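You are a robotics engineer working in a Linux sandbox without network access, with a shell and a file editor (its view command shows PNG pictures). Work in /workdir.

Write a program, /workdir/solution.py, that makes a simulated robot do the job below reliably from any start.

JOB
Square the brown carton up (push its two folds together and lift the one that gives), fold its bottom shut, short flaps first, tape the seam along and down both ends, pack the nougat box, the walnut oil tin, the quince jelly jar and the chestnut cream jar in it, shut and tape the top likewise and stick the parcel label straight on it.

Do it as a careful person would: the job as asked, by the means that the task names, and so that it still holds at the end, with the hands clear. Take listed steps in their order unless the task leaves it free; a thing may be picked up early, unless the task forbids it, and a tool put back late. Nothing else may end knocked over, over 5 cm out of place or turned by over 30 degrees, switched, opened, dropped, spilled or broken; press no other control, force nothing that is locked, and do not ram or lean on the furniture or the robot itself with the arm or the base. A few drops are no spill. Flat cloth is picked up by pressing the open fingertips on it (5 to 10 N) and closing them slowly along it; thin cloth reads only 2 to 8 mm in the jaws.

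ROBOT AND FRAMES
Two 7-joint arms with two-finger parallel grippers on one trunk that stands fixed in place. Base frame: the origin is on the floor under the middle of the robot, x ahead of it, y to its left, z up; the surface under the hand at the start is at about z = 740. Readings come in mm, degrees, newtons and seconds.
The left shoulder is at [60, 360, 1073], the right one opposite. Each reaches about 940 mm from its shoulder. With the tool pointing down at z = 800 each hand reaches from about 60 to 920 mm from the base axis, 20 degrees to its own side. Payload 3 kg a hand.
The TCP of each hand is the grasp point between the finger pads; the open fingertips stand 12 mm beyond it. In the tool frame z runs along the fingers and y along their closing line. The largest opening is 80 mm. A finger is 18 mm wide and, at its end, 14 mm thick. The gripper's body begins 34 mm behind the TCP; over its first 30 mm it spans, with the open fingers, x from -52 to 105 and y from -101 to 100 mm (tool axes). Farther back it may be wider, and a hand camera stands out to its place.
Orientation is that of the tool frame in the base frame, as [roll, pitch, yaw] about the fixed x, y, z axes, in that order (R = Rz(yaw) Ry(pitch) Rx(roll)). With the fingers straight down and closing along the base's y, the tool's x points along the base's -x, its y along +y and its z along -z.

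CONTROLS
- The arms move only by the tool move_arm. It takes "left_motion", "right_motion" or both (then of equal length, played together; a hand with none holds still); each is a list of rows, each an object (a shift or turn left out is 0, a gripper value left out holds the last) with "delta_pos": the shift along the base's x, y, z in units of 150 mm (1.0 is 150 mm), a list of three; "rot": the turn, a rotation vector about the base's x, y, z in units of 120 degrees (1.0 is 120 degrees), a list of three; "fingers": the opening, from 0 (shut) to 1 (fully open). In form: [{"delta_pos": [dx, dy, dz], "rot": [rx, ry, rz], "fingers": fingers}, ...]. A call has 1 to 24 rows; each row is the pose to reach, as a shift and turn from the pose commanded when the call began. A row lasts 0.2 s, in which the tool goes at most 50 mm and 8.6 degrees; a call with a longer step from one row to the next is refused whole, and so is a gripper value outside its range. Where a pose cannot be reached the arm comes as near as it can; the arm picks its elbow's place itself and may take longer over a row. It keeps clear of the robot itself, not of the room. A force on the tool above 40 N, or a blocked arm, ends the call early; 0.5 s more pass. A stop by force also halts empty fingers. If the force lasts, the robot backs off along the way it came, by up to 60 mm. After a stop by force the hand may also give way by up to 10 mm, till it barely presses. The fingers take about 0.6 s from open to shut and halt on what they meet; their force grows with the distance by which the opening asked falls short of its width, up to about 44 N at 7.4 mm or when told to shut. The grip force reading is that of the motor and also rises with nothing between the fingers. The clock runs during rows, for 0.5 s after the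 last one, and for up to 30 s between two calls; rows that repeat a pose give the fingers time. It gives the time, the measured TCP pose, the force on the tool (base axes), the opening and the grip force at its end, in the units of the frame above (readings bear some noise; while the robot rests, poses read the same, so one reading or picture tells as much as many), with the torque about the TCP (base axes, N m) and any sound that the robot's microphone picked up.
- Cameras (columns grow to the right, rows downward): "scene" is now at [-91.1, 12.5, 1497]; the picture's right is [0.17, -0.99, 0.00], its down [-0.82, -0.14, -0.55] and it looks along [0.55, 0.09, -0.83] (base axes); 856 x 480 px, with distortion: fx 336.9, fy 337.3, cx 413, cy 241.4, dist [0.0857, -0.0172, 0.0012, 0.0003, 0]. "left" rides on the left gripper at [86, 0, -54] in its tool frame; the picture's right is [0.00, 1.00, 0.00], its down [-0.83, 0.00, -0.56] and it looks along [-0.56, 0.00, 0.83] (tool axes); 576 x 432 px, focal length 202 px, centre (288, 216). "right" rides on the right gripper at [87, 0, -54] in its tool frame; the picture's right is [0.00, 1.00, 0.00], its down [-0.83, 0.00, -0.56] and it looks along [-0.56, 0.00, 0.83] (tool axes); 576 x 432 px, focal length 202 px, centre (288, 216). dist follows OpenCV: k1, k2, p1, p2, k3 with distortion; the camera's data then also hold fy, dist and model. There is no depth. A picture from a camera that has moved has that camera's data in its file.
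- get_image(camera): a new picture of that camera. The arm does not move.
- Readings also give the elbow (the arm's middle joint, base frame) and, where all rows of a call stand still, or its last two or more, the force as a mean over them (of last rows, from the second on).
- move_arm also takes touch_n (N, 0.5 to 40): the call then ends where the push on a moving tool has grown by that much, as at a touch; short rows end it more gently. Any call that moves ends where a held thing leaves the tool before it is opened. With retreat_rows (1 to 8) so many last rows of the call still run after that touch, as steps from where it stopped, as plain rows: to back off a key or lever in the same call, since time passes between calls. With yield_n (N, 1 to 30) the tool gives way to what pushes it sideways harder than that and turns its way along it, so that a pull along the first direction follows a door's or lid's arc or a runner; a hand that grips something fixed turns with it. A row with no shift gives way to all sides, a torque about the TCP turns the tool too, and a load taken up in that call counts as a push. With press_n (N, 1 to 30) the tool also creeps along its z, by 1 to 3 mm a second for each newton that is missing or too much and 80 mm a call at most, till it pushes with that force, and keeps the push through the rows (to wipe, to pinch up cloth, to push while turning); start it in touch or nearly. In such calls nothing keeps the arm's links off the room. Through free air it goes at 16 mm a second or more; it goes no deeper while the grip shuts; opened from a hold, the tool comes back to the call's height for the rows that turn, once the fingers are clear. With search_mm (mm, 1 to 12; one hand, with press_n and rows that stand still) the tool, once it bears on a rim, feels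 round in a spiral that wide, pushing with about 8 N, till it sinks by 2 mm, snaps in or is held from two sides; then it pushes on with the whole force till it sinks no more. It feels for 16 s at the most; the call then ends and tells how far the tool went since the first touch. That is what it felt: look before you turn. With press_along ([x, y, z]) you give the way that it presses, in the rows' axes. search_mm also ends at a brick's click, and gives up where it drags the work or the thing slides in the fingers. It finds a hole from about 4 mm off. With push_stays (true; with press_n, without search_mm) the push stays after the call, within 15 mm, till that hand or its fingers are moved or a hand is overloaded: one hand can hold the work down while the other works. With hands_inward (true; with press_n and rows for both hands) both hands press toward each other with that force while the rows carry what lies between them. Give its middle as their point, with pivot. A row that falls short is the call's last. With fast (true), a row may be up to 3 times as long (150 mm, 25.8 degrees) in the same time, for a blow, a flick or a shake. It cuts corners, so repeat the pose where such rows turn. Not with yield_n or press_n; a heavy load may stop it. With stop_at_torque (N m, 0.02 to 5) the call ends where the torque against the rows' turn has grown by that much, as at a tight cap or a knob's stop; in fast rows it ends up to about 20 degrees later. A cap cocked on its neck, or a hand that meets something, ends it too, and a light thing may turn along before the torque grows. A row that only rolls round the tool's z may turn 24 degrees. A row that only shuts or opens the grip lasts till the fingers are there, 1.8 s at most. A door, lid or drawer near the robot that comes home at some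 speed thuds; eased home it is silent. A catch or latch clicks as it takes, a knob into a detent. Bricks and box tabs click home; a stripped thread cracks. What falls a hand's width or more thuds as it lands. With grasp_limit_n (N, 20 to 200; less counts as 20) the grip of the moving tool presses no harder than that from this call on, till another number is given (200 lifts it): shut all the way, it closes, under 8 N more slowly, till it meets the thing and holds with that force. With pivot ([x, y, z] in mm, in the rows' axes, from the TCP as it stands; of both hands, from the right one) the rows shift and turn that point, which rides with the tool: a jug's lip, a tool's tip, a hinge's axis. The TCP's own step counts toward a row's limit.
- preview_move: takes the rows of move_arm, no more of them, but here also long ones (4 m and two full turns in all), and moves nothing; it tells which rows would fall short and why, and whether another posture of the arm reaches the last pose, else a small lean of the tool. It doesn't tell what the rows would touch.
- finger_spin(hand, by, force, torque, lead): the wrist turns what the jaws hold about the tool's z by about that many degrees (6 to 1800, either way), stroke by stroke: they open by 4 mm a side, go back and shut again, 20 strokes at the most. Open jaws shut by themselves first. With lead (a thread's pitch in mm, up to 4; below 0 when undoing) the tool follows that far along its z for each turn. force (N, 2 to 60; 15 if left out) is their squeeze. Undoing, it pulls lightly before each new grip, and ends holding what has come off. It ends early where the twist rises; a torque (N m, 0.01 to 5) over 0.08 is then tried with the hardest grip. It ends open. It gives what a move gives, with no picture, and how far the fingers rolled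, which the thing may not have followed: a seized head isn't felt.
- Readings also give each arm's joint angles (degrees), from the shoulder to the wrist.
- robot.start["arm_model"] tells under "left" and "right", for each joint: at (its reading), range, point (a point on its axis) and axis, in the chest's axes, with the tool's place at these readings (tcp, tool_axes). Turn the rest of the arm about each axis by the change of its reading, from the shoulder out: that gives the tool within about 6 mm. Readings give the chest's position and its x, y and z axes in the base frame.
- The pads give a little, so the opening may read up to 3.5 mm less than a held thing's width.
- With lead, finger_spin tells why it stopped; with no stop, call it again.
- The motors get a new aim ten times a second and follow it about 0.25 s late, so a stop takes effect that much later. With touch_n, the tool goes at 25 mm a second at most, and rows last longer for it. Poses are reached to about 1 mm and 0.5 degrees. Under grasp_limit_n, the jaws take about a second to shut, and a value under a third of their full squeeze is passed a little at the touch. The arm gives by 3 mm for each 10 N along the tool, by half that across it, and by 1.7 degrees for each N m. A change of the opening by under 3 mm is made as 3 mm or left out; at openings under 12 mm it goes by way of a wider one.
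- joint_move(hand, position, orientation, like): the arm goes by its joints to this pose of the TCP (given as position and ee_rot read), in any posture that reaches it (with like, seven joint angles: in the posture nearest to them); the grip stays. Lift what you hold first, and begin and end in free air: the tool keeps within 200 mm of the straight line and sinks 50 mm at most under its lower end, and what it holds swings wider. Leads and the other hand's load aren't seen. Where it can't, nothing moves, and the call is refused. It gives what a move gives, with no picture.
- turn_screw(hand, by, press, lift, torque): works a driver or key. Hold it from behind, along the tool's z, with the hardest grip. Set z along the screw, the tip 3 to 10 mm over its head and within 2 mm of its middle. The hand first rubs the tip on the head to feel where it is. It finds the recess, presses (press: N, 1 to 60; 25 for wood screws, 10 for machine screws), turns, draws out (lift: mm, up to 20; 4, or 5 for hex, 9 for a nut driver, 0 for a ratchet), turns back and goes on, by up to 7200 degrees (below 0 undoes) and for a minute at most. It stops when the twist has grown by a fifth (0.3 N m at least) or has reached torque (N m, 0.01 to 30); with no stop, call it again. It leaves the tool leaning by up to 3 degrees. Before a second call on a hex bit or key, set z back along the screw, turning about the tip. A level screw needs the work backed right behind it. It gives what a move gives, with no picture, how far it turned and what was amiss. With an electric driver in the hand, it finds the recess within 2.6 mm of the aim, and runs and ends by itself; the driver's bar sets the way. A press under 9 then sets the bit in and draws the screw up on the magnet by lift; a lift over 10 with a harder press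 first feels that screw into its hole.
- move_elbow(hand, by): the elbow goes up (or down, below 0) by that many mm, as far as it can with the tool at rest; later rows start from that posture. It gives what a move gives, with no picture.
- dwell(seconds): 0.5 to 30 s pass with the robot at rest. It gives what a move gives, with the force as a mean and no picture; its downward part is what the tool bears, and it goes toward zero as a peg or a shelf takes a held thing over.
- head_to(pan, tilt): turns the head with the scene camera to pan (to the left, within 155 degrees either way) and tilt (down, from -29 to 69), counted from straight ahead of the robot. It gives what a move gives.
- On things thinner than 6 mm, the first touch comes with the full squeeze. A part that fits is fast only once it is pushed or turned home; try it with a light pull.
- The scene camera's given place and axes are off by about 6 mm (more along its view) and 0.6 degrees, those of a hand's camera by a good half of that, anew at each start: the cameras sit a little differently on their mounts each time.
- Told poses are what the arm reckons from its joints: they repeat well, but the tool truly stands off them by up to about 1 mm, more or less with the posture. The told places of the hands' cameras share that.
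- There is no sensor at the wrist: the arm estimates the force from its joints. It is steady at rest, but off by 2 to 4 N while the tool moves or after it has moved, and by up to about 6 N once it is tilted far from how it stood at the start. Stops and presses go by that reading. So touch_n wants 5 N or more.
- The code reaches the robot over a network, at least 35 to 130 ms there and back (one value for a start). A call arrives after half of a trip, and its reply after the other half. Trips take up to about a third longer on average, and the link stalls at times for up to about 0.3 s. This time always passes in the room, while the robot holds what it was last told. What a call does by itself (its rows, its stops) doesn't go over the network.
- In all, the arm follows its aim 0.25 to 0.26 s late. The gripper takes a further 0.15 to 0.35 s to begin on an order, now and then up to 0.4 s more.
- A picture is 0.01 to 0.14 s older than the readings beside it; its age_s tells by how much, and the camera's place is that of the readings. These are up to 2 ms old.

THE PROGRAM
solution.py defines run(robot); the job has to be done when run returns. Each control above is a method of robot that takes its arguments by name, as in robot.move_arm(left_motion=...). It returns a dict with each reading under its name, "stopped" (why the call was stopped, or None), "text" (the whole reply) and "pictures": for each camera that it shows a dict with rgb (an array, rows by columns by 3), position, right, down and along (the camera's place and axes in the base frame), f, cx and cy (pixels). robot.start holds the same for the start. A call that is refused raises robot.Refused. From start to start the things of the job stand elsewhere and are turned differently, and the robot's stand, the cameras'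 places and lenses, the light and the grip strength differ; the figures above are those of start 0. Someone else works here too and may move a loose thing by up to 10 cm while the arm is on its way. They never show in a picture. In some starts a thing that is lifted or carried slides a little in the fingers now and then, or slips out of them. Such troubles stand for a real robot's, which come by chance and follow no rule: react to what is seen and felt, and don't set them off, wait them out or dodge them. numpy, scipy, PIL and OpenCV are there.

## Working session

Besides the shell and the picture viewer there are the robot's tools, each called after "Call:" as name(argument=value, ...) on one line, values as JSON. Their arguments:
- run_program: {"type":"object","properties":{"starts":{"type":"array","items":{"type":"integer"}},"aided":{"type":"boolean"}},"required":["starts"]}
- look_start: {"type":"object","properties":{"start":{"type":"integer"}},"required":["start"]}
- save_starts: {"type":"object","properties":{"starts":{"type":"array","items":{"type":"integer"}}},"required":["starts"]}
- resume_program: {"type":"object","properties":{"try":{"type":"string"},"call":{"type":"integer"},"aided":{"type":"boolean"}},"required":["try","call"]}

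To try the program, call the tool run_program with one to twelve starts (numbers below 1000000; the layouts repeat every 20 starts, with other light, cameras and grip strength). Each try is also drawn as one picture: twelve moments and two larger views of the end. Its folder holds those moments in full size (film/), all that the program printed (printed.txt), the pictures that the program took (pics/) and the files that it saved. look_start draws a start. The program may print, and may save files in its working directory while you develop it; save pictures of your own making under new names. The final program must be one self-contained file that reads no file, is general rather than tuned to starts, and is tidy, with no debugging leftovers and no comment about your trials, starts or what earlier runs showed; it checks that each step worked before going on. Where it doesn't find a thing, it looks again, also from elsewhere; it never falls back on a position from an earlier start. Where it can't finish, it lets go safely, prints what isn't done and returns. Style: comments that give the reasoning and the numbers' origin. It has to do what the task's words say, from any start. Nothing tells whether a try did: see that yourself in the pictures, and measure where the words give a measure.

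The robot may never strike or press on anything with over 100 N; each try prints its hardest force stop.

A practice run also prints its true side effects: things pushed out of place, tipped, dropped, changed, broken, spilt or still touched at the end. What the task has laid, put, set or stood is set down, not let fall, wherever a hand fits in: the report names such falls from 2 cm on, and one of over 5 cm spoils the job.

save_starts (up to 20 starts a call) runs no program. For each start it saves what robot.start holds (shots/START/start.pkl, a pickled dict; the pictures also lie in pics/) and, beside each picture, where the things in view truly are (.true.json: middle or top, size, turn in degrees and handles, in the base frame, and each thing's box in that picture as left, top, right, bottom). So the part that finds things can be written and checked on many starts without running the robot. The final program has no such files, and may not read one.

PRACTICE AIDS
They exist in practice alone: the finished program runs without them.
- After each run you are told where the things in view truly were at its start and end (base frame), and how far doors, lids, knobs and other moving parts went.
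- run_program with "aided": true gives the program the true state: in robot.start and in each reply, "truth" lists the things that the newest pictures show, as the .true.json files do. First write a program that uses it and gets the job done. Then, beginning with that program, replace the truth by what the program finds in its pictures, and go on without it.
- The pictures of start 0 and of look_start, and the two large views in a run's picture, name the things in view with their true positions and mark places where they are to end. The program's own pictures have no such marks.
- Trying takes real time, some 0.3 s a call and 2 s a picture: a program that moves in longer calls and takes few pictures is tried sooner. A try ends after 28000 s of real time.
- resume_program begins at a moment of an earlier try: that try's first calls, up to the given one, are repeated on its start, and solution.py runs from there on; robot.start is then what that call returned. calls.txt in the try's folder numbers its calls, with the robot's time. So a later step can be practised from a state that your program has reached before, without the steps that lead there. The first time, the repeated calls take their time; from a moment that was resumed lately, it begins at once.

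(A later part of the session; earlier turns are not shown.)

```bash
cd /workdir && cat src/c_things.py
```

```text
# ------------------------------------------------------------------------------------------------------ things
# Sizes are in mm, as measured on the things themselves. Heights count from the table.

CARD, FLAP = 3.5, 75.5           # the card's thickness and a flap's length
HALF_LONG, HALF_SHORT = 110, 75  # half the carton's inside
SIDES = ('front', 'right', 'back', 'left')                  # the walls as the robot sees them; front and back are long


class Carton:
    """The carton as last seen: u runs along its seam to the right, v across it away from the robot.

    It lies on a long wall, its upper flaps towards the robot, or stands on its lower flaps, open or shut. skew is
    the angle between its walls (2 when flat); flaps are the upper flaps' angles, from 0 (upright) inward.
    """

    def __init__(self, foot, yaw, lying, shut_below=False, shut_above=False, skew=90, flaps=(0, 0, 0, 0)):
        self.foot, self.yaw, self.lying, self.skew = level(foot), yaw, lying, skew
        self.shut_below, self.shut_above, self.flaps = shut_below, shut_above, vec(*[90] * 4 if shut_above else flaps)
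        self.u, self.v = heading(yaw), heading(yaw + 90)
        self.axes = np.column_stack([self.u, Z, -self.v] if lying else [self.u, self.v, Z])
        self.middle = self.foot + Z * (CARD + HALF_SHORT * sind(skew) if lying else 52.3 if shut_below else 126)
        self.top = self.middle + Z * (51 + CARD)            # the middle of the seam, once shut

    def but(self, **changes):
        names = ('foot', 'yaw', 'lying', 'shut_below', 'shut_above', 'skew', 'flaps')
        return Carton(**{**{name: getattr(self, name) for name in names}, **changes})

    def wall(self, side):
        """The middle of a wall's inner face, the way along it, its outward normal, half its length and height."""
        k, across = SIDES.index(side), self.axes @ heading(self.skew)
        sign = 1 if k < 2 else -1
        if k % 2:
            return (self.middle + sign * HALF_LONG * self.u, across, sign * np.cross(across, self.axes[:, 2]),
                    HALF_SHORT, 47)                         # a short flap shuts under the long ones
        return self.middle - sign * HALF_SHORT * across, self.u, -sign * self.axes[:, 1], HALF_LONG, 51

    def flap(self, side):
        return self.flaps[SIDES.index(side)]

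    def on_flap(self, side, angle, length=FLAP, depth=CARD):
        """A point on the middle line of an upper flap, so far from its hinge and outside its inner face."""
        middle, _, out, _, height = self.wall(side)
        return middle + self.axes[:, 2] * (height + length * cosd(angle) + depth * sind(angle)) + out * (
            depth * cosd(angle) - length * sind(angle))

    def block(self):
        """The box that it fills."""
        points = np.vstack(self.shape()['card'])
        return Block((points.max(0) + points.min(0)) / 2, np.ptp(points, axis=0)).put(self.foot, self.yaw)

    def parts(self):
        parts, up = [], self.axes[:, 2]
        for side, upper in zip(SIDES, self.flaps):
            middle, along, out, half, height = self.wall(side)
            parts.append(middle + box((-half, half), (0, CARD), (-height, height)) @ np.array([along, out, up]))
            for end, angle in ((up, upper), (-up, 90 * self.shut_below)):
                axes = np.array([along, out * cosd(angle) + end * sind(angle), end * cosd(angle) - out * sind(angle)])
                parts.append(middle + end * height + box((CARD - half, half - CARD), (0, CARD), (0, FLAP)) @ axes)
        return parts

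    def shape(self):
        """Its looks in its own axes."""
        return {'card': [part - Z * TABLE for part in self.but(foot=(0, 0), yaw=0).parts()]}


# A kind of thing: the box that it fills, the yaws that it may have, and its looks.
Kind = namedtuple('Kind', 'body yaws shape')
LEAFLET, FEEDER, GUN = 'leaflet', 'label feeder', 'tape gun'
GOODS = NOUGAT, TIN, QUINCE, CHESTNUT = 'nougat box', 'walnut oil tin', 'quince jelly jar', 'chestnut cream jar'
LABEL_END, LABEL_HEIGHT = -71, 75                           # the label's free end on the feeder
LABEL = box((-30, 30), (LABEL_END, LABEL_END + 90), (LABEL_HEIGHT - 0.3, LABEL_HEIGHT))
HUB = drum(37, 10, 36, (53, 54))                            # the tape gun's red hub
KINDS = {
    LEAFLET: Kind(Block((0, 33, 103), (422, 120, 305), turn(X, -31)), range(-120, -59, 3),
                  {'paper': [np.vstack([box((-211, 211), [-96], [3]), box((211, -211), [59], [265])])]}),
    FEEDER: Kind(Block((0, 0, 37.5), (120, 143, 75)), range(-135, -44, 5),
                 {'paper': [LABEL], 'dark': [box((-60, 60), (-47, 71), (0, 74))]}),
    GUN: Kind(Block((0, 0, 29), (307, 125, 58)), range(-180, 180, 6),
              {'red': [box((-151, -22), (-28, -7), (12, 41)), HUB]}),
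    NOUGAT: Kind(Block((0, 0, 17), (85, 45, 34)), range(0, 180, 6),
                 {'paper': [box((-42.5, 42.5), (-22.5, 22.5), (32, 34))]}),
    TIN: Kind(Block((0, 0, 33.5), (52, 36, 67)), range(0, 360, 12),      # its top and three sides: one has a label
              {'green': list(box((-25, 25), (-17, 17), (0, 56))[[[1, 5, 7, 3], [0, 1, 3, 2], [4, 6, 7, 5], [2, 3, 7, 6]]])}),
    QUINCE: Kind(Block((0, 0, 31), (48, 48, 62)), [0], {'red lid': [drum(0, 0, 22.7, (49, 62))]}),
    CHESTNUT: Kind(Block((0, 0, 31), (48, 48, 62)), [0], {'yellow': [drum(0, 0, 22, (50, 62))]}),
}


def tumbled(name, R, height, shape):
    """A thing turned by R about its middle, which is then at that height; shape gives its looks before the turn."""
    body = KINDS[name].body
    shape = {colour: [(part - body.centre) @ R.T + Z * height for part in parts] for colour, parts in shape.items()}
    return Kind(Block(Z * height, 2 * body.half, R), range(-180, 180, 6), shape)


# A thing that has slipped from the hand may come to rest in another stance than the usual one, which is the first.
# The gun may lie upturned, or stand on edge: on its tail and its roll, or on its tail and its roller.
STANCES = {name: [kind] for name, kind in KINDS.items()}
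STANCES[GUN] += [tumbled(GUN, R, height, {'red': [box((-151, end), (-28, -7), (12, 41))],
                                          'tape': [drum(37, 10, 53, (6, 54))]})
                 for R, height, end in ((turn(X, 180), 29, -40), (turn(Y, -21) @ turn(X, -90), 50, -30),
                                        (turn(Y, -6.5) @ turn(X, 90), 45, -30))]
# A jar may lie on its side, and the tin on a broad or a narrow face. Its cap, off the middle, tells the top.
for jar in (QUINCE, CHESTNUT):
    (colour, lid), = KINDS[jar].shape.items()
    STANCES[jar].append(tumbled(jar, turn(Y, 93), 26, {colour: lid, 'warm': lid + [drum(0, 0, 23, (3, 39))]}))
STANCES[TIN] += [tumbled(TIN, turn(Y, 90) @ turn(Z, angle), height, {'tin': [box((-25, 25), (-17, 17), (0, 56))],
                                                                    'warm': [drum(12, 0, 7, (57, 67))]})
                 for angle, height in ((90, 18), (270, 18), (0, 26), (180, 26))]
CAMERAS = ('scene',) + HANDS


def outline(shape, numbers):
    """A shape's first colour, which has the sharpest edges, for a thing at [x, y, yaw]."""
    colour = next(iter(shape))
    return {colour: put(shape[colour], numbers, numbers[2])}


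def slipped(grip, numbers):
    """A grip on the gun (the hand's pose in the gun's axes) after a slide along it and up, and a swing."""
    return grip[0] + vec(numbers[0], 0, numbers[1]), turn(Y, numbers[2]) @ grip[1]


def camera_of(picture):
    return vec(*picture['position']), np.column_stack([picture[axis] for axis in ('right', 'down', 'along')])


class Eyes:
    """Finds things and keeps the rig's list of them up to date."""

    def __init__(self, rig):
        self.rig, self.things, self.table, self.views = rig, rig.things, None, []
        self.lost = set()                                   # things that may lie anywhere and any way up
        self.errors, self.table_tones, self.mounts = {name: np.zeros(6) for name in CAMERAS}, {}, {}
        for hand in HANDS:                                  # so that a hand sees in the same frame as it moves
            (p, R), (position, axes) = rig.pose(hand), camera_of(rig.reply['pictures'][hand])
            self.mounts[hand] = R.T @ (position - p), R.T @ axes

    def view(self, name):
        rig = self.rig
        rig.call('dwell', seconds=0.5)                      # a picture is up to 0.14 s old: the arm must have settled
        picture = rig.robot.get_image(camera=name)['pictures'][name]
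        told = camera_of(picture)
        if name in HANDS:
            p, R = rig.aim[name] = rig.pose(name)
            told = p + R @ self.mounts[name][0], R @ self.mounts[name][1]
        view = View(name, picture, told, self.errors[name])
        for hand in HANDS:
            if hand == name:                                # the fingers begin at row 268, the body at row 365
                gap = max(0, int(0.85 * rig.width(hand)) - 8)
                view.clear[365:] = view.clear[268:, :288 - gap] = view.clear[268:, 288 + gap:] = 0
                continue
            centres, radii = rig.arms[hand].balls(rig.joints(hand))
            view.hide([centre + box(*[(-r, r)] * 3) * 0.9 for centre, r in zip(centres[0], radii)])
            view.hide([rig.arms[hand].points[0] + box((-90, 90), (-80, 80), (-330, 0))])
        if name not in self.table_tones:
            self.table_tones[name] = view.table_tone()
        view.tones -= np.float32(self.table_tones[name])
        return view

    def glance(self, hand, point, camera):
        """A view with the fingers down over a point and the camera on the given side; none if there is no way."""
        pose = self.rig.arms[hand].within((point, leaning(camera)), 770)
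        if self.rig.room([at_height(pose, CLEAR), pose], hand_points(80)) < 15 or not self.rig.ease(**{hand: [pose]}):
            return []
        self.rig.prepare(fingers=80, **{hand: [pose]})
        self.rig.move(**{hand: pose})
        return [self.view(hand)]

    def overview(self, point, spread=300):
        """Views from the head and from a hand on either side of a point."""
        rig = self.rig
        for hand in HANDS:
            with suppress(Trouble):
                rig.rise(hand)
        leftward = point[1] > np.mean([rig.aim[hand][0][1] for hand in HANDS])
        for hand in HANDS if leftward else HANDS[::-1]:     # the leading hand makes room for the other
            spot = vec(max(point[0] - 70, 400), point[1] + (spread if hand == 'left' else -spread), CLEAR)
            with suppress(Trouble):
                rig.prepare(**{hand: [rig.arms[hand].within((spot, leaning(-X)))]})
        self.views = [self.view(name) for name in CAMERAS]
        return self.views

    def spot(self, name, views, near=None, reach=130, sure=0.3, also=()):
        """Looks for a thing in these views, near a place or all over the table; True if it is there."""
        others = [thing for other, thing in self.things.items() if other != name] + list(also)

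        def allowed(points):
            feet = points * (1, 1, 0) + Z * (TABLE + 5)
            return (self.table.distance(feet) < 0) & np.all([thing.distance(feet) > 10 for thing in others], 0)

        def fit(stance):
            kind, around = STANCES[name][stance], near
            if near is None:                                # this is rough, as the outline changes across the table
                around = search(views, kind.shape, self.table.foot, self.table.half[:2], kind.yaws, allowed)[0]
            foot, yaw, score = search(views, kind.shape, around, reach, kind.yaws, allowed)
            numbers, found = adjust(views, lambda n: outline(kind.shape, n), [*foot[:2], yaw], [10, 10, 6])
            note('  spot' if sure < 0.4 else '  check', name, numbers, round(score, 2), round(found, 2), *versus(self, name, numbers), *[stance] * (name in self.lost))
            return score * (found > sure - 0.1), kind.body.put(numbers, numbers[2], stance)

        score, thing = max(map(fit, range(len(STANCES[name]) if name in self.lost else 1)), key=lambda pair: pair[0])
        if score > sure:
            self.things[name] = thing
        return score > sure

    def find(self, name, views):
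        """Finds a thing in these views, else in others from all along the table."""
        known = name in self.things and name not in self.lost
        if known and self.spot(name, views, self.things[name].foot) or self.spot(name, views):
            return self.things[name]
        for y in (150, -450, -150):
            if self.spot(name, self.overview(vec(self.table.foot[0] - 150, y), 200)):
                return self.things[name]
        raise Trouble(f'the {name} is nowhere to be seen')

    def fit_carton(self, views, guesses, reach, yaws):
        """The carton that explains the views best, starting from these guesses, and how much of it was found."""
        fits = [(search(views, guess.shape(), guess.foot, reach, guess.yaw + yaws), guess) for guess in guesses]
        (foot, yaw, score), carton = max(fits, key=lambda fit: fit[0][2])
        carton, expected = carton.but(foot=foot, yaw=yaw), carton.flaps

        def carton_at(n):
            return carton.but(foot=n, yaw=n[2], skew=n[3], flaps=n[4:])

        def merit(k, angle):                                # a flap that hides in the outline stays as expected
            parts = carton.but(flaps=np.where(np.arange(4) == k, angle, carton.flaps)).parts()
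            return sum(view.agreement('card', parts) for view in views) - 2.5 * abs(angle - expected[k])

        for flap_doubt in (2, 6):
            numbers, found = adjust(views, lambda n: {'card': carton_at(n).parts()},
                                    [*carton.foot[:2], carton.yaw, carton.skew, *carton.flaps],
                                    [10, 10, 4, 4] + [flap_doubt] * 4)
            carton = carton_at(numbers)
            for k in range(4 * (flap_doubt == 2 and not carton.lying and not carton.shut_above)):
                carton.flaps[k] = max([carton.flaps[k], *range(-90, 91, 6)], key=lambda angle: merit(k, angle))
        note('  carton', numbers, round(score, 2), round(found, 2), *versus(self, 'carton', carton))
        return carton, min(score, found)

    def carton(self, *guesses):
        """The carton as it stands now; the guesses say how it may stand."""
        for spread, reach, swing in ((300, 130, 20), (220, 300, 44), (380, 300, 44)):
            views = self.overview(guesses[0].foot, spread)
            carton, quality = self.fit_carton(views, guesses, reach, np.arange(-swing, swing + 1, 4))
            if quality > 0.5:
                for name in KINDS:                          # someone may have moved them
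                    if name in self.things:
                        self.spot(name, views, self.things[name].foot, sure=0.42, also=[carton.block()])
                return carton
        raise Trouble('the carton does not look as it should')

    def gun_in_hand(self, grip):
        """How far the gun has slid (along it, up) and swung in the right hand's grip, from its hub's outline."""
        view, hand = self.view('right'), self.rig.aim['right']

        def hub(numbers):
            p, R = compose(hand, inverse(slipped(grip, numbers)))
            return {'red': [HUB @ R.T + p]}

        numbers, found = adjust([view], hub, [0, 0, 0], [4, 1, 6], reaches=(40, 24, 12, 6, 4))
        note('  hub', numbers, round(found, 2))
        if found < 0.18:
            raise Trouble('the tape gun does not sit in the hand as it should')
        return numbers

    @staticmethod
    def taped(views, start, end, across):
        """True if tape shows along a line on the carton: it is much less blue than the card beside it."""
        points = np.linspace(start, end, 15)[:, None] + np.outer((-50, -9, 9, 50), across)
        seen = np.zeros(len(points), bool)
        for view in views:
            pixels = view.project(points)
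            blue = view.sample(view.tones[..., 1], pixels)
            less = blue[:, [0, 3]].mean(1) - blue[:, 1:3].mean(1)
            seen |= (less > 0.18) & (view.sample(view.clear, pixels).min(1) > 0.99)
            note('    tape', view.name, np.round(np.percentile(less, [0, 20, 50, 100]) * 100), view.sample(view.clear, pixels).min(1).mean().round(1))
        return seen.mean() > 0.75

    def survey(self):
        """Finds everything and learns from that how the cameras sit on their mounts; gives the flat carton."""
        self.rig.park(*HANDS)
        self.rig.call('head_to', pan=-12, tilt=52)          # at the middle of the arms' common reach
        views = [self.view(name) for name in CAMERAS]
        middle = search(views, {'table': [box((-360, 360), (-700, 700), (-1, 0))]}, vec(700, -200), 300, [0])[0]
        self.table = Block((0, 0, 0), (720, 1400, 2000)).put(middle, 0)
        self.things['oddments'] = Block((250, -535, 60), (110, 170, 120)).put(middle, 0)  # in the far right corner
        guess = Carton(middle - X * 180, -90, lying=True, skew=2)
        flat, quality = self.fit_carton(views, [guess], 300, np.arange(-44, 45, 4))
        flat = flat if quality > 0.5 else self.carton(guess)
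        for name in KINDS:
            self.find(name, views)
        # Views with the wrist turned three ways, far and near, tell a shift of a camera from a turn.
        marks = [FEEDER, NOUGAT, GUN]
        feeder, nougat, gun = (self.things[name].foot for name in marks)
        for hand, far, near in (('right', flat.foot, [gun]), ('left', (flat.foot + feeder) / 2, [feeder, nougat])):
            self.rig.park(HANDS[hand == 'left'])
            for camera in (-X, Y, -Y):
                views += self.glance(hand, level(far, 1000), camera)
            for point in near:
                views += self.glance(hand, level(point, 900), -X)
        shapes = [flat.but(skew=2, flaps=[0] * 4).shape()] + [KINDS[name].shape for name in marks]

        def scene(n):
            parts = {}
            for shape, numbers in zip(shapes, n[18:].reshape(-1, 3)):
                for colour, more in outline(shape, numbers).items():
                    parts[colour] = parts.get(colour, []) + more
            return parts

        places = [(*thing.foot[:2], thing.yaw) for thing in [flat] + [self.things[name] for name in marks]]
        doubts = np.repeat([7, 0.6, 3.5, 0.35, 3.5, 0.35], 3)             # the mounts' stated errors
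        numbers, found = adjust(views, scene, np.r_[np.zeros(18), np.ravel(places)], np.r_[doubts, [15, 15, 4] * 4],
                                lambda n, view: n[6 * CAMERAS.index(view.name):][:6], (14, 10, 6, 4, 3, 3))
        note('calibrated', numbers[:18], round(found, 2))
        for name, error in zip(CAMERAS, numbers[:18].reshape(3, 6)):
            self.errors[name][:] = error
        for name in KINDS:                                  # anew, as an arm may have hidden a good at first
            self.spot(name, views, None if name in GOODS else self.things[name].foot, 60)
        return Carton(numbers[18:], numbers[20], lying=True, skew=2)
```

```bash
cd /workdir && sed -n 1,400p src/d_job.py
```

```text
# --------------------------------------------------------------------------------------------------------- job

# Grips on the tape gun, as the hand's pose in the gun's axes. All take the handle's front end, near the weight.
GUN_GRIPS = [(vec(-35, -17, 32), R) for R in (frame(-Z, -X), frame(-Z, X), turn(Y, -25) @ frame(-Z, X))]
WORK_GRIP = GUN_GRIPS[-1]
ROLLER = vec(141.5, -49.5, 29)                              # the middle of its roller, whose radius is 12
TAB = 46                                                    # the leaflet shows the tape half way down the end walls

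# How each good is packed: its place (along u, v and up), the camera's side there, the hand's lean from that side,
# and how far from the middle and how deep the fingers take it. The hand (202 by 157 mm) only fits
# into the carton, or over its rim, in these ways. The short flaps make the floor 4 mm higher at the ends.
Packing = namedtuple('Packing', 'slot camera lean offset depth')
PACKING = {
    NOUGAT: Packing(vec(0, -30, 5), Y, 12, 22, 14),
    TIN: Packing(vec(0, 46.5, 5), Y, 15, 0, 32),
    QUINCE: Packing(vec(-55, 0, 9), X, 0, 0, 12),
    CHESTNUT: Packing(vec(55, 0, 9), -X, 0, 0, 12),
}
# Opening and force. The thin box gives by 3 mm under the gentlest grip; the upturned gun has to swing in the fingers.
SQUEEZE = {(NOUGAT, 0): (41, 20), (GUN, 1): (0, 22)}
TABLE_TOP = Block((0, 0, TABLE / 2), (4000, 4000, TABLE))
CIRCLE = np.vstack([drum(0, 0, 140, [0]), drum(0, 0, 210, [120])])  # the room in which the carton and the fingers turn
FOOTING = drum(0, 0, 105, [0])                              # this much of it has to be table
STILL = np.zeros(3), np.eye(3)
EDGE = (-9, 0, 12)                                          # the fingertips' edge away from the camera


def swings(a, b):
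    """Ways from one pose to another with the wrist turning either way round."""
    middle = between(a, b, 0.5)
    return [[a, middle, b], [a, (middle[0], turn(Z, 180) @ middle[1]), b]]


def on_gun(stand, grip):
    """The hand's pose for a grip on the gun that lies at a stand (foot, yaw)."""
    return compose((stand[0], turn(Z, stand[1])), grip)


def roll_of(gun):
    """The middle of the gun's tape roll."""
    return gun.centre + gun.axes @ vec(37, 10, 0)


def load_points(block, grip):
    """The hand and what it holds, in tool axes."""
    return np.vstack([hand_points(30), (block.points(30) - grip[0]) @ grip[1]])


class Job:
    def __init__(self, robot):
        self.rig = Rig(robot)
        self.eyes, self.things = Eyes(self.rig), self.rig.things
        self.carton = self.station = self.gun_home = self.gun_stand = self.pick = None
        self.expected, self.attempt, self.packed = [], 0, set()

    # ------------------------------------------------------------------------------------------ ways of working

    def achieve(self, what, done, action, tries=3):
        """Acts on the carton and looks at it until it is as it should be."""
        for self.attempt in range(tries):
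            if done(self.carton):
                return
            self.expected = []                              # the action says how it may leave the carton
            note('ACT', what, action.__name__, '#%d' % self.rig.robot.n)
            try:
                action(self.carton)
            except Trouble as trouble:
                print(f'While trying to {what}: {trouble}')
                note('TROUBLE', what, trouble)
                self.expected *= not isinstance(trouble, Cramped)
                self.back_off()
            self.carton = self.eyes.carton(*self.expected, self.carton)
            if GUN in self.eyes.lost or not self.gun_at(self.gun_stand, 50):
                with suppress(Trouble):
                    self.move_gun([self.gun_stand])
                self.carton = self.eyes.carton(self.carton)
            tr(self.rig)
        if not done(self.carton):
            raise Trouble(f'could not {what}')

    def back_off(self):
        """Lets go and draws the hands back along their fingers, then up and aside."""
        rig = self.rig
        for hand in HANDS:
            if rig.aim[hand][0][2] < CLEAR - 5:
                with suppress(Trouble):
                    rig.grip(hand, min(80, rig.width(hand) + 12))
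                    rig.slide(hand, -40 * rig.aim[hand][1][:, 2], step=10)
        for way_out, hand in product((rig.rise, rig.park, rig.park), HANDS):      # one may wait for the other
            with suppress(Trouble):
                way_out(hand)

    def best(self, options, enough=10, least=0):
        """The first option (hand, ..., its way or both hands' ways) that is followed with ease, else the easiest."""
        eases = []
        for option in options:
            ways = option[-1] if isinstance(option[-1], dict) else {option[0]: option[-1]}
            eases.append((self.rig.ease(**ways), option))
            if eases[-1][0] >= enough:
                break
        ease, option = max(eases, key=lambda pair: pair[0], default=(0, None))
        note('  best', len(eases), round(ease))
        if ease <= least:
            raise Cramped('neither arm finds a way')
        return option

    def free_place(self, wish, cloud, footing, but=(), also=()):
        """The place near a wish at which a cloud of points is clear of all things and others are on the table.

        The arms' reach is wide but shallow, so it rather gives way sideways.
        """
        spots = Plan(level(wish), (300, 400), 10).points.reshape(-1, 3)
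        spots = spots[self.eyes.table.distance(spots[:, None] + footing).max(1) < 0]
        blocks = [thing for name, thing in self.things.items() if name not in but] + list(also)
        for spot in spots[np.argsort(np.linalg.norm((spots - level(wish)) * (3, 1, 0), axis=1))]:
            if all(block.distance(cloud + spot).min() > 8 for block in blocks):
                return spot
        return None

    def take(self, name, choose):
        """Grips a thing. choose gives (hand, opening, way) for it; the way begins with the grip."""
        rig, eyes, stance = self.rig, self.eyes, self.things[name].stance

        def seen_from(hand, pose):
            rig.move(**{hand: pose})
            return eyes.spot(name, [eyes.view(hand)], self.things[name].foot) and self.things[name].stance == stance

        for _ in range(4):
            before = self.things[name]
            hand, opening, way = choose(before)
            over = shifted(way[0], Z * 70 + (before.foot - level(way[0][0])) * (stance > 0))
            rig.prepare(fingers=opening, but=name, **{hand: [over] + way})
            if not any(seen_from(hand, shifted(over, Z * up)) for up in (0, 130)):
                break
            thing = self.things[name]                       # someone may have moved it meanwhile
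            twist = wrap(thing.yaw - before.yaw, 360 if name == GUN else 180) * (len(KINDS[name].yaws) > 1)
            if distance(thing.foot, before.foot) < 7 and abs(twist) < 7:
                self.pick = thing.foot + turn(Z, twist) @ (way[0][0] - before.foot), turn(Z, twist) @ way[0][1]
                rig.move(step=15, wary=True, **{hand: [shifted(self.pick, Z * 50), self.pick]})
                if not 15 < rig.grip(hand, *SQUEEZE.get((name, stance), (0, 200))) < opening - 3 or rig.squeeze(hand) < 5:
                    break
                note('  took', name, rig.width(hand), rig.squeeze(hand), rig.force(hand).round())
                return hand, opening, [self.pick] + way[1:]
        eyes.lost.add(name)
        raise Trouble(f'the {name} is not where it seemed to be')

    def look_again(self, name, hand, pose):
        """Makes sure from close by that a thing has not been moved or misjudged."""
        before = self.things[name]
        self.rig.move(**{hand: pose})
        self.eyes.spot(name, [self.eyes.view(hand)], before.foot)
        if distance(self.things[name].foot, before.foot) > 12 or self.things[name].stance != before.stance:
            raise Trouble(f'the {name} is not as it seemed')

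    def grips(self, name, thing, packing, camera=-X):
        """Grips on a good, as (opening, pose): first those with the most room and the camera on the given side."""
        size, found = 2 * KINDS[name].body.half, []
        for angle in {NOUGAT: (0, 180), TIN: (0, 180, 90, 270)}.get(name, range(0, 360, 30)):
            along = heading(thing.yaw + angle)
            pose = (thing.foot + along * packing.offset + Z * (size[2] - packing.depth + 12),
                    leaning(along, -along, packing.lean))
            for slack in (22, 12):
                opening = size[int(angle % 180 == 0)] + slack
                room = self.rig.room([shifted(pose, Z * 200), pose], hand_points(opening), name, [self.carton.block()])
                if room > 2:
                    edgewise = name == TIN and angle % 180 > 0
                    found.append((min(room, 8) + slack / 2 + 2 * along @ camera - 6 * edgewise, opening, pose))
                    break
        return [grip[1:] for grip in sorted(found, key=lambda grip: -grip[0])]

    def carry(self, name, choose):
        """Takes a good along a way whose last poses lead straight down to its place, and lets go there."""
        rig = self.rig
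        hand, _, way = self.take(name, choose)
        width, thing = rig.width(hand), self.things[name]
        try:
            rig.move(step=10, **{hand: at_height(way[0], min(way[0][0][2] + 40, way[1][0][2]))})
            rig.move(step=30, **{hand: way[1:-2]})
            rig.move(step=10, **{hand: way[-2]})
            rig.move(step=4, **{hand: way[-1]})
        except Trouble:
            if abs(rig.width(hand) - width) < 4 and rig.squeeze(hand) > 5:      # still in the hand: back to where it stood
                rig.move(step=25, **{hand: [at_height(rig.aim[hand], way[1][0][2]), way[2], way[1]]})
                rig.move(step=8, **{hand: way[0]})
            raise
        note('  carried', name, rig.force(hand).round(), KNOWN.get(name, {}).get('foot_top_z'))
        if abs(rig.width(hand) - width) > 4 or rig.squeeze(hand) < 5:
            raise Trouble(f'the {name} has slipped from the fingers')
        foot, axes = compose(compose(way[-1], inverse(way[0])), (thing.foot, turn(Z, thing.yaw)))
        self.things[name] = KINDS[name].body.put(foot, bearing(axes[:, 0]))
        rig.grip(hand, width + 14)
        rig.move(step=15, **{hand: [way[-2], shifted(way[-2], Z * 60)]})

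    # ------------------------------------------------------------------------------------------------ making room

    def survey(self):
        """Finds everything and takes the gun out of the way."""
        self.carton = self.eyes.survey()
        self.gun_home = self.things[GUN]
        self.choose_station()
        self.gun_stand = self.move_gun(self.gun_stands())

    def choose_station(self):
        """The place where the carton is worked on has room for it lying flat and for the hands at their widest."""
        flat, lying = Carton(-Y * HALF_SHORT, -90, lying=True, skew=2), Carton((0, 0), -90, lying=True, shut_below=True)
        poses = self.rolling_way(lying, lying.but(lying=False), 'left', 45)[::2]
        poses += self.rolling_way(Carton((0, 0), -90, lying=False), lying, 'left', 45)[::2]
        poses += [self.left_stop(flat, a, -15) for a in (2, 60, 75, 92)]
        shape = np.vstack([hand_points(80, 30), drum(0, 0, 55, (-130, -200))])            # with the wrist
        hands = np.vstack([shape @ R.T + p - Z * TABLE for p, R in poses])
        cloud = np.vstack([flat.block().points(25) - Z * TABLE, hands + Y * 8, CIRCLE])
        self.station = self.free_place(vec(500, -180), cloud, FOOTING, but=[GUN])
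        if self.station is None or self.station[1] < -290:  # so far right, the left arm would be at full stretch
            self.station = self.free_place(vec(500, -180), cloud, FOOTING, but=[GUN, *GOODS])
        if self.station is None:
            raise Trouble('there is no room on the table')
        note('station', self.station, 'table', self.eyes.table.foot)
        for name in GOODS * 2:
            if name in self.things and self.things[name].distance(cloud + self.station).min() < 5:
                with suppress(Trouble):
                    self.set_aside(name, self.things[name].foot, cloud + self.station)
                self.back_off()
                self.eyes.find(name, self.eyes.overview(self.things[name].foot, 200))

    def set_aside(self, name, wish, keep_free):
        """Moves a good or, if it is hemmed in, a neighbour of it."""
        foot = self.things[name].foot
        around = np.vstack([keep_free, Block(foot, (170, 170, 20)).points(25)])
        for good in sorted(set(GOODS) & set(self.things), key=lambda good: distance(self.things[good].foot, foot)):
            with suppress(Cramped):
                return self.move_good(good, *((wish, keep_free) if good == name else (self.things[good].foot, around)))
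        raise Cramped(f'the {name} is hemmed in')

    def move_good(self, name, wish, keep_free):
        """Moves a good as near to a wish as it can stand clear of some points, with room round it for the hand."""
        rig, body, carton = self.rig, KINDS[name].body, self.carton.block()
        upright = PACKING[name]._replace(lean=0, offset=0, depth=23 if name == TIN else 12)
        others = [thing for other, thing in self.things.items() if other != name] + [carton]

        def moves(thing):
            spots = Plan(level(wish), (300, 400), 20).points.reshape(-1, 3)
            for spot in spots[np.argsort(np.linalg.norm(spots - level(wish), axis=1))]:
                moved = body.put(spot, thing.yaw)
                if (self.eyes.table.distance(spot) < -60 and distance(spot, thing.foot) > 20 and spot[0] < 680
                        and min(other.distance(moved.points(15)).min() for other in others) > 35
                        and moved.distance(keep_free).min() > 20
                        and all(self.grips(name, body.put(spot + 6 * heading(a), thing.yaw), PACKING[name])
                                for a in (0, 120, 240))):
                    yield spot - thing.foot

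        def lifts(thing):
            for by, (opening, grip), hand in product(islice(moves(thing), 3), self.grips(name, thing, upright)[:4], HANDS):
                low = rig.room([grip, shifted(grip, by)], load_points(thing, grip), name, [carton]) > 5
                way = [shifted(grip, by * share + Z * (15 if low else 100)) for share in (0, 0.5, 1)]
                if rig.room(way + [shifted(grip, by)], hand_points(opening), name, [carton]) > 3:
                    yield hand, opening, [grip] + way + [shifted(grip, by + Z * 14), shifted(grip, by)]

        rig.park(*HANDS)
        try:
            note('  aside', name)
            self.carry(name, lambda thing: self.best(lifts(thing)))
        except Cramped:
            if name != NOUGAT:                              # a taller thing would topple
                raise
            thing = self.things[name]
            self.slide_away(name, thing.foot + Z * 2 * body.half[2], moves(thing), 6)

    def slide_away(self, name, top, moves, newtons):
        """Where there is no room for the fingers beside a thing, their tips press on its top and slide it away."""
        rig, thing, carton = self.rig, self.things[name], [self.carton.block()]

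        def room(by):
            return rig.room([STILL, shifted(STILL, by)], thing.points(15), name, carton)

        def options():
            for by in moves:
                if room(by) > min(4, room(0 * by) - 1):
                    for hand, angle in product(HANDS, (180, 135, 225, 90, 270)):
                        way = [place(top + step, leaning(heading(angle))) for step in (Z * 105, Z * 8, Z * 8 + by)]
                        if rig.room(way, hand_points(0), name, carton) > 3:
                            yield hand, by, way

        hand, by, way = self.best(islice(options(), 30))
        note('  slide', by)
        rig.prepare(fingers=0, but=name, **{hand: way})
        self.look_again(name, hand, way[0])
        rig.move(step=15, wary=True, **{hand: way[1]})
        if rig.feel(hand, -Z, newtons, 21):
            rig.slide(hand, by, step=8)
            self.things[name] = STANCES[name][thing.stance].body.put(thing.foot + by, thing.yaw, thing.stance)
        rig.slide(hand, Z * 60, step=15)
        rig.rise(hand)

    def gun_stands(self):
        """Places (foot, yaw) for the gun beside the station, with its head towards the robot, as it is taken up."""
        bench = Block(self.station - Y * 30, (330, 720, 300))
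        wish = bench.centre - X * 40 - Y * 420
        for yaw in (195, 170, 220, 145):
            cloud = KINDS[GUN].body.points(25) @ turn(Z, yaw).T
            foot = self.free_place(wish, cloud, cloud * 0.9, but=[GUN], also=[bench])
            if foot is not None and self.rig.ease(right=[on_gun((foot, yaw), WORK_GRIP)]) > 8:
                yield foot, yaw

    def gun_at(self, stand, slack):
        gun = self.things[GUN]
        return not gun.stance and distance(gun.foot, stand[0]) < slack and abs(wrap(gun.yaw - stand[1])) < slack / 2.5

    def move_gun(self, stands):
        """Brings the gun to the first of these stands that it can be taken to, and gives that stand."""
        rig, eyes, stands = self.rig, self.eyes, list(stands)
        for attempts_left in range(12, -1, -1):
            rig.park('left')
            gun = eyes.find(GUN, [eyes.view('right'), eyes.view('scene')])
            for stand in stands:
                if self.gun_at(stand, 25):
                    eyes.lost.discard(GUN)
                    return stand
            if attempts_left:
                with self.gun_mishaps():
                    try:
                        (self.carry_gun, self.turn_gun_over, self.topple_gun)[min(gun.stance, 2)](stands)
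                    except Cramped:
                        if self.pick:
                            raise
                        self.drag_gun(stands)
        raise Trouble('could not move the tape gun')

    @contextmanager
    def gun_mishaps(self):
        """After a mishap, a gun that is still in the hand goes back where it was taken from."""
        rig, self.pick = self.rig, None
        try:
            yield
        except Trouble as trouble:
            print(f'While working with the tape gun: {trouble}')
            note('TROUBLE gun', trouble)
            if self.pick:
                self.eyes.lost.add(GUN)
                with suppress(Trouble):
                    if 15 < rig.width('right') < 30 and rig.squeeze('right') > 5:
                        if distance(rig.aim['right'][0], self.pick[0]) > 30:
                            rig.prepare(loaded=True, but=GUN, right=[self.pick])
                        self.set_gun_down(self.pick)
            self.back_off()

    def room_at_gun(self, way, opening=60):
        """True if the hand can come down on the start of a way near the gun and follow it."""
        way = [shifted(way[0], Z * 250)] + way
        return bool(self.rig.room(way, hand_points(opening), GUN, [self.carton.block()]) > 2)

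    def carry_gun(self, stands):
        """Level and as low as things allow."""
        rig = self.rig

        def options(gun, lift):
            for grip, stand in product(GUN_GRIPS, stands):
                start, end = on_gun((gun.foot, gun.yaw), grip), on_gun(stand, grip)
                for way in swings(shifted(start, Z * lift), shifted(end, Z * lift)) * self.room_at_gun([start]):
                    if rig.room(way, load_points(KINDS[GUN].body, grip), GUN, [self.carton.block()]) > 8:
                        yield 'right', 60, [start] + way + [end, at_height(end, 1000)]

        def lowest(gun):
            with suppress(Cramped):
                return self.best(options(gun, 30), least=2)
            return self.best(options(gun, 130))

        way = self.take(GUN, lowest)[2]
        rig.move(right=way[1], step=12)
        rig.move(right=way[2:4], step=25, swing=6)
        self.set_gun_down(way[4])

    def set_gun_down(self, pose):
        rig = self.rig
        rig.move(right=shifted(pose, Z * 25), step=20)
        rig.move(right=shifted(pose, Z), step=5)
        rig.grip('right', 60)
        rig.slide('right', Z * 70, step=20)
        rig.rise('right')

    def turn_gun_over(self, stands):
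        """Lifted by its tail, the upturned gun swings in the fingers till it hangs; it is laid down the other way.

        Friction holds it 20 degrees short of plumb, so the hand tips from one side to the other on the way.
        """
        rig = self.rig

        def arc(stand, side, camera):                       # the fingers are 291 mm from the roller's front
            return [on_gun(stand, (vec(153 - 291 * cosd(a) + 27 * sind(a), 17 * side, 291 * sind(a) + 30 * cosd(a)),
                                   leaning(X * camera, -X, a / 3))) for a in range(0, 81, 10)]

        def places():
            yield from stands
            for yaw in (90, 0, 135, 45):                    # any free place will do for now
                cloud = KINDS[GUN].body.points(25) @ turn(Z, yaw).T
                foot = self.free_place(vec(520, stands[0][0][1]), cloud * 1.2, cloud, [GUN], [self.carton.block()])
                if foot is not None:
                    yield foot, yaw

        def options(gun):
```

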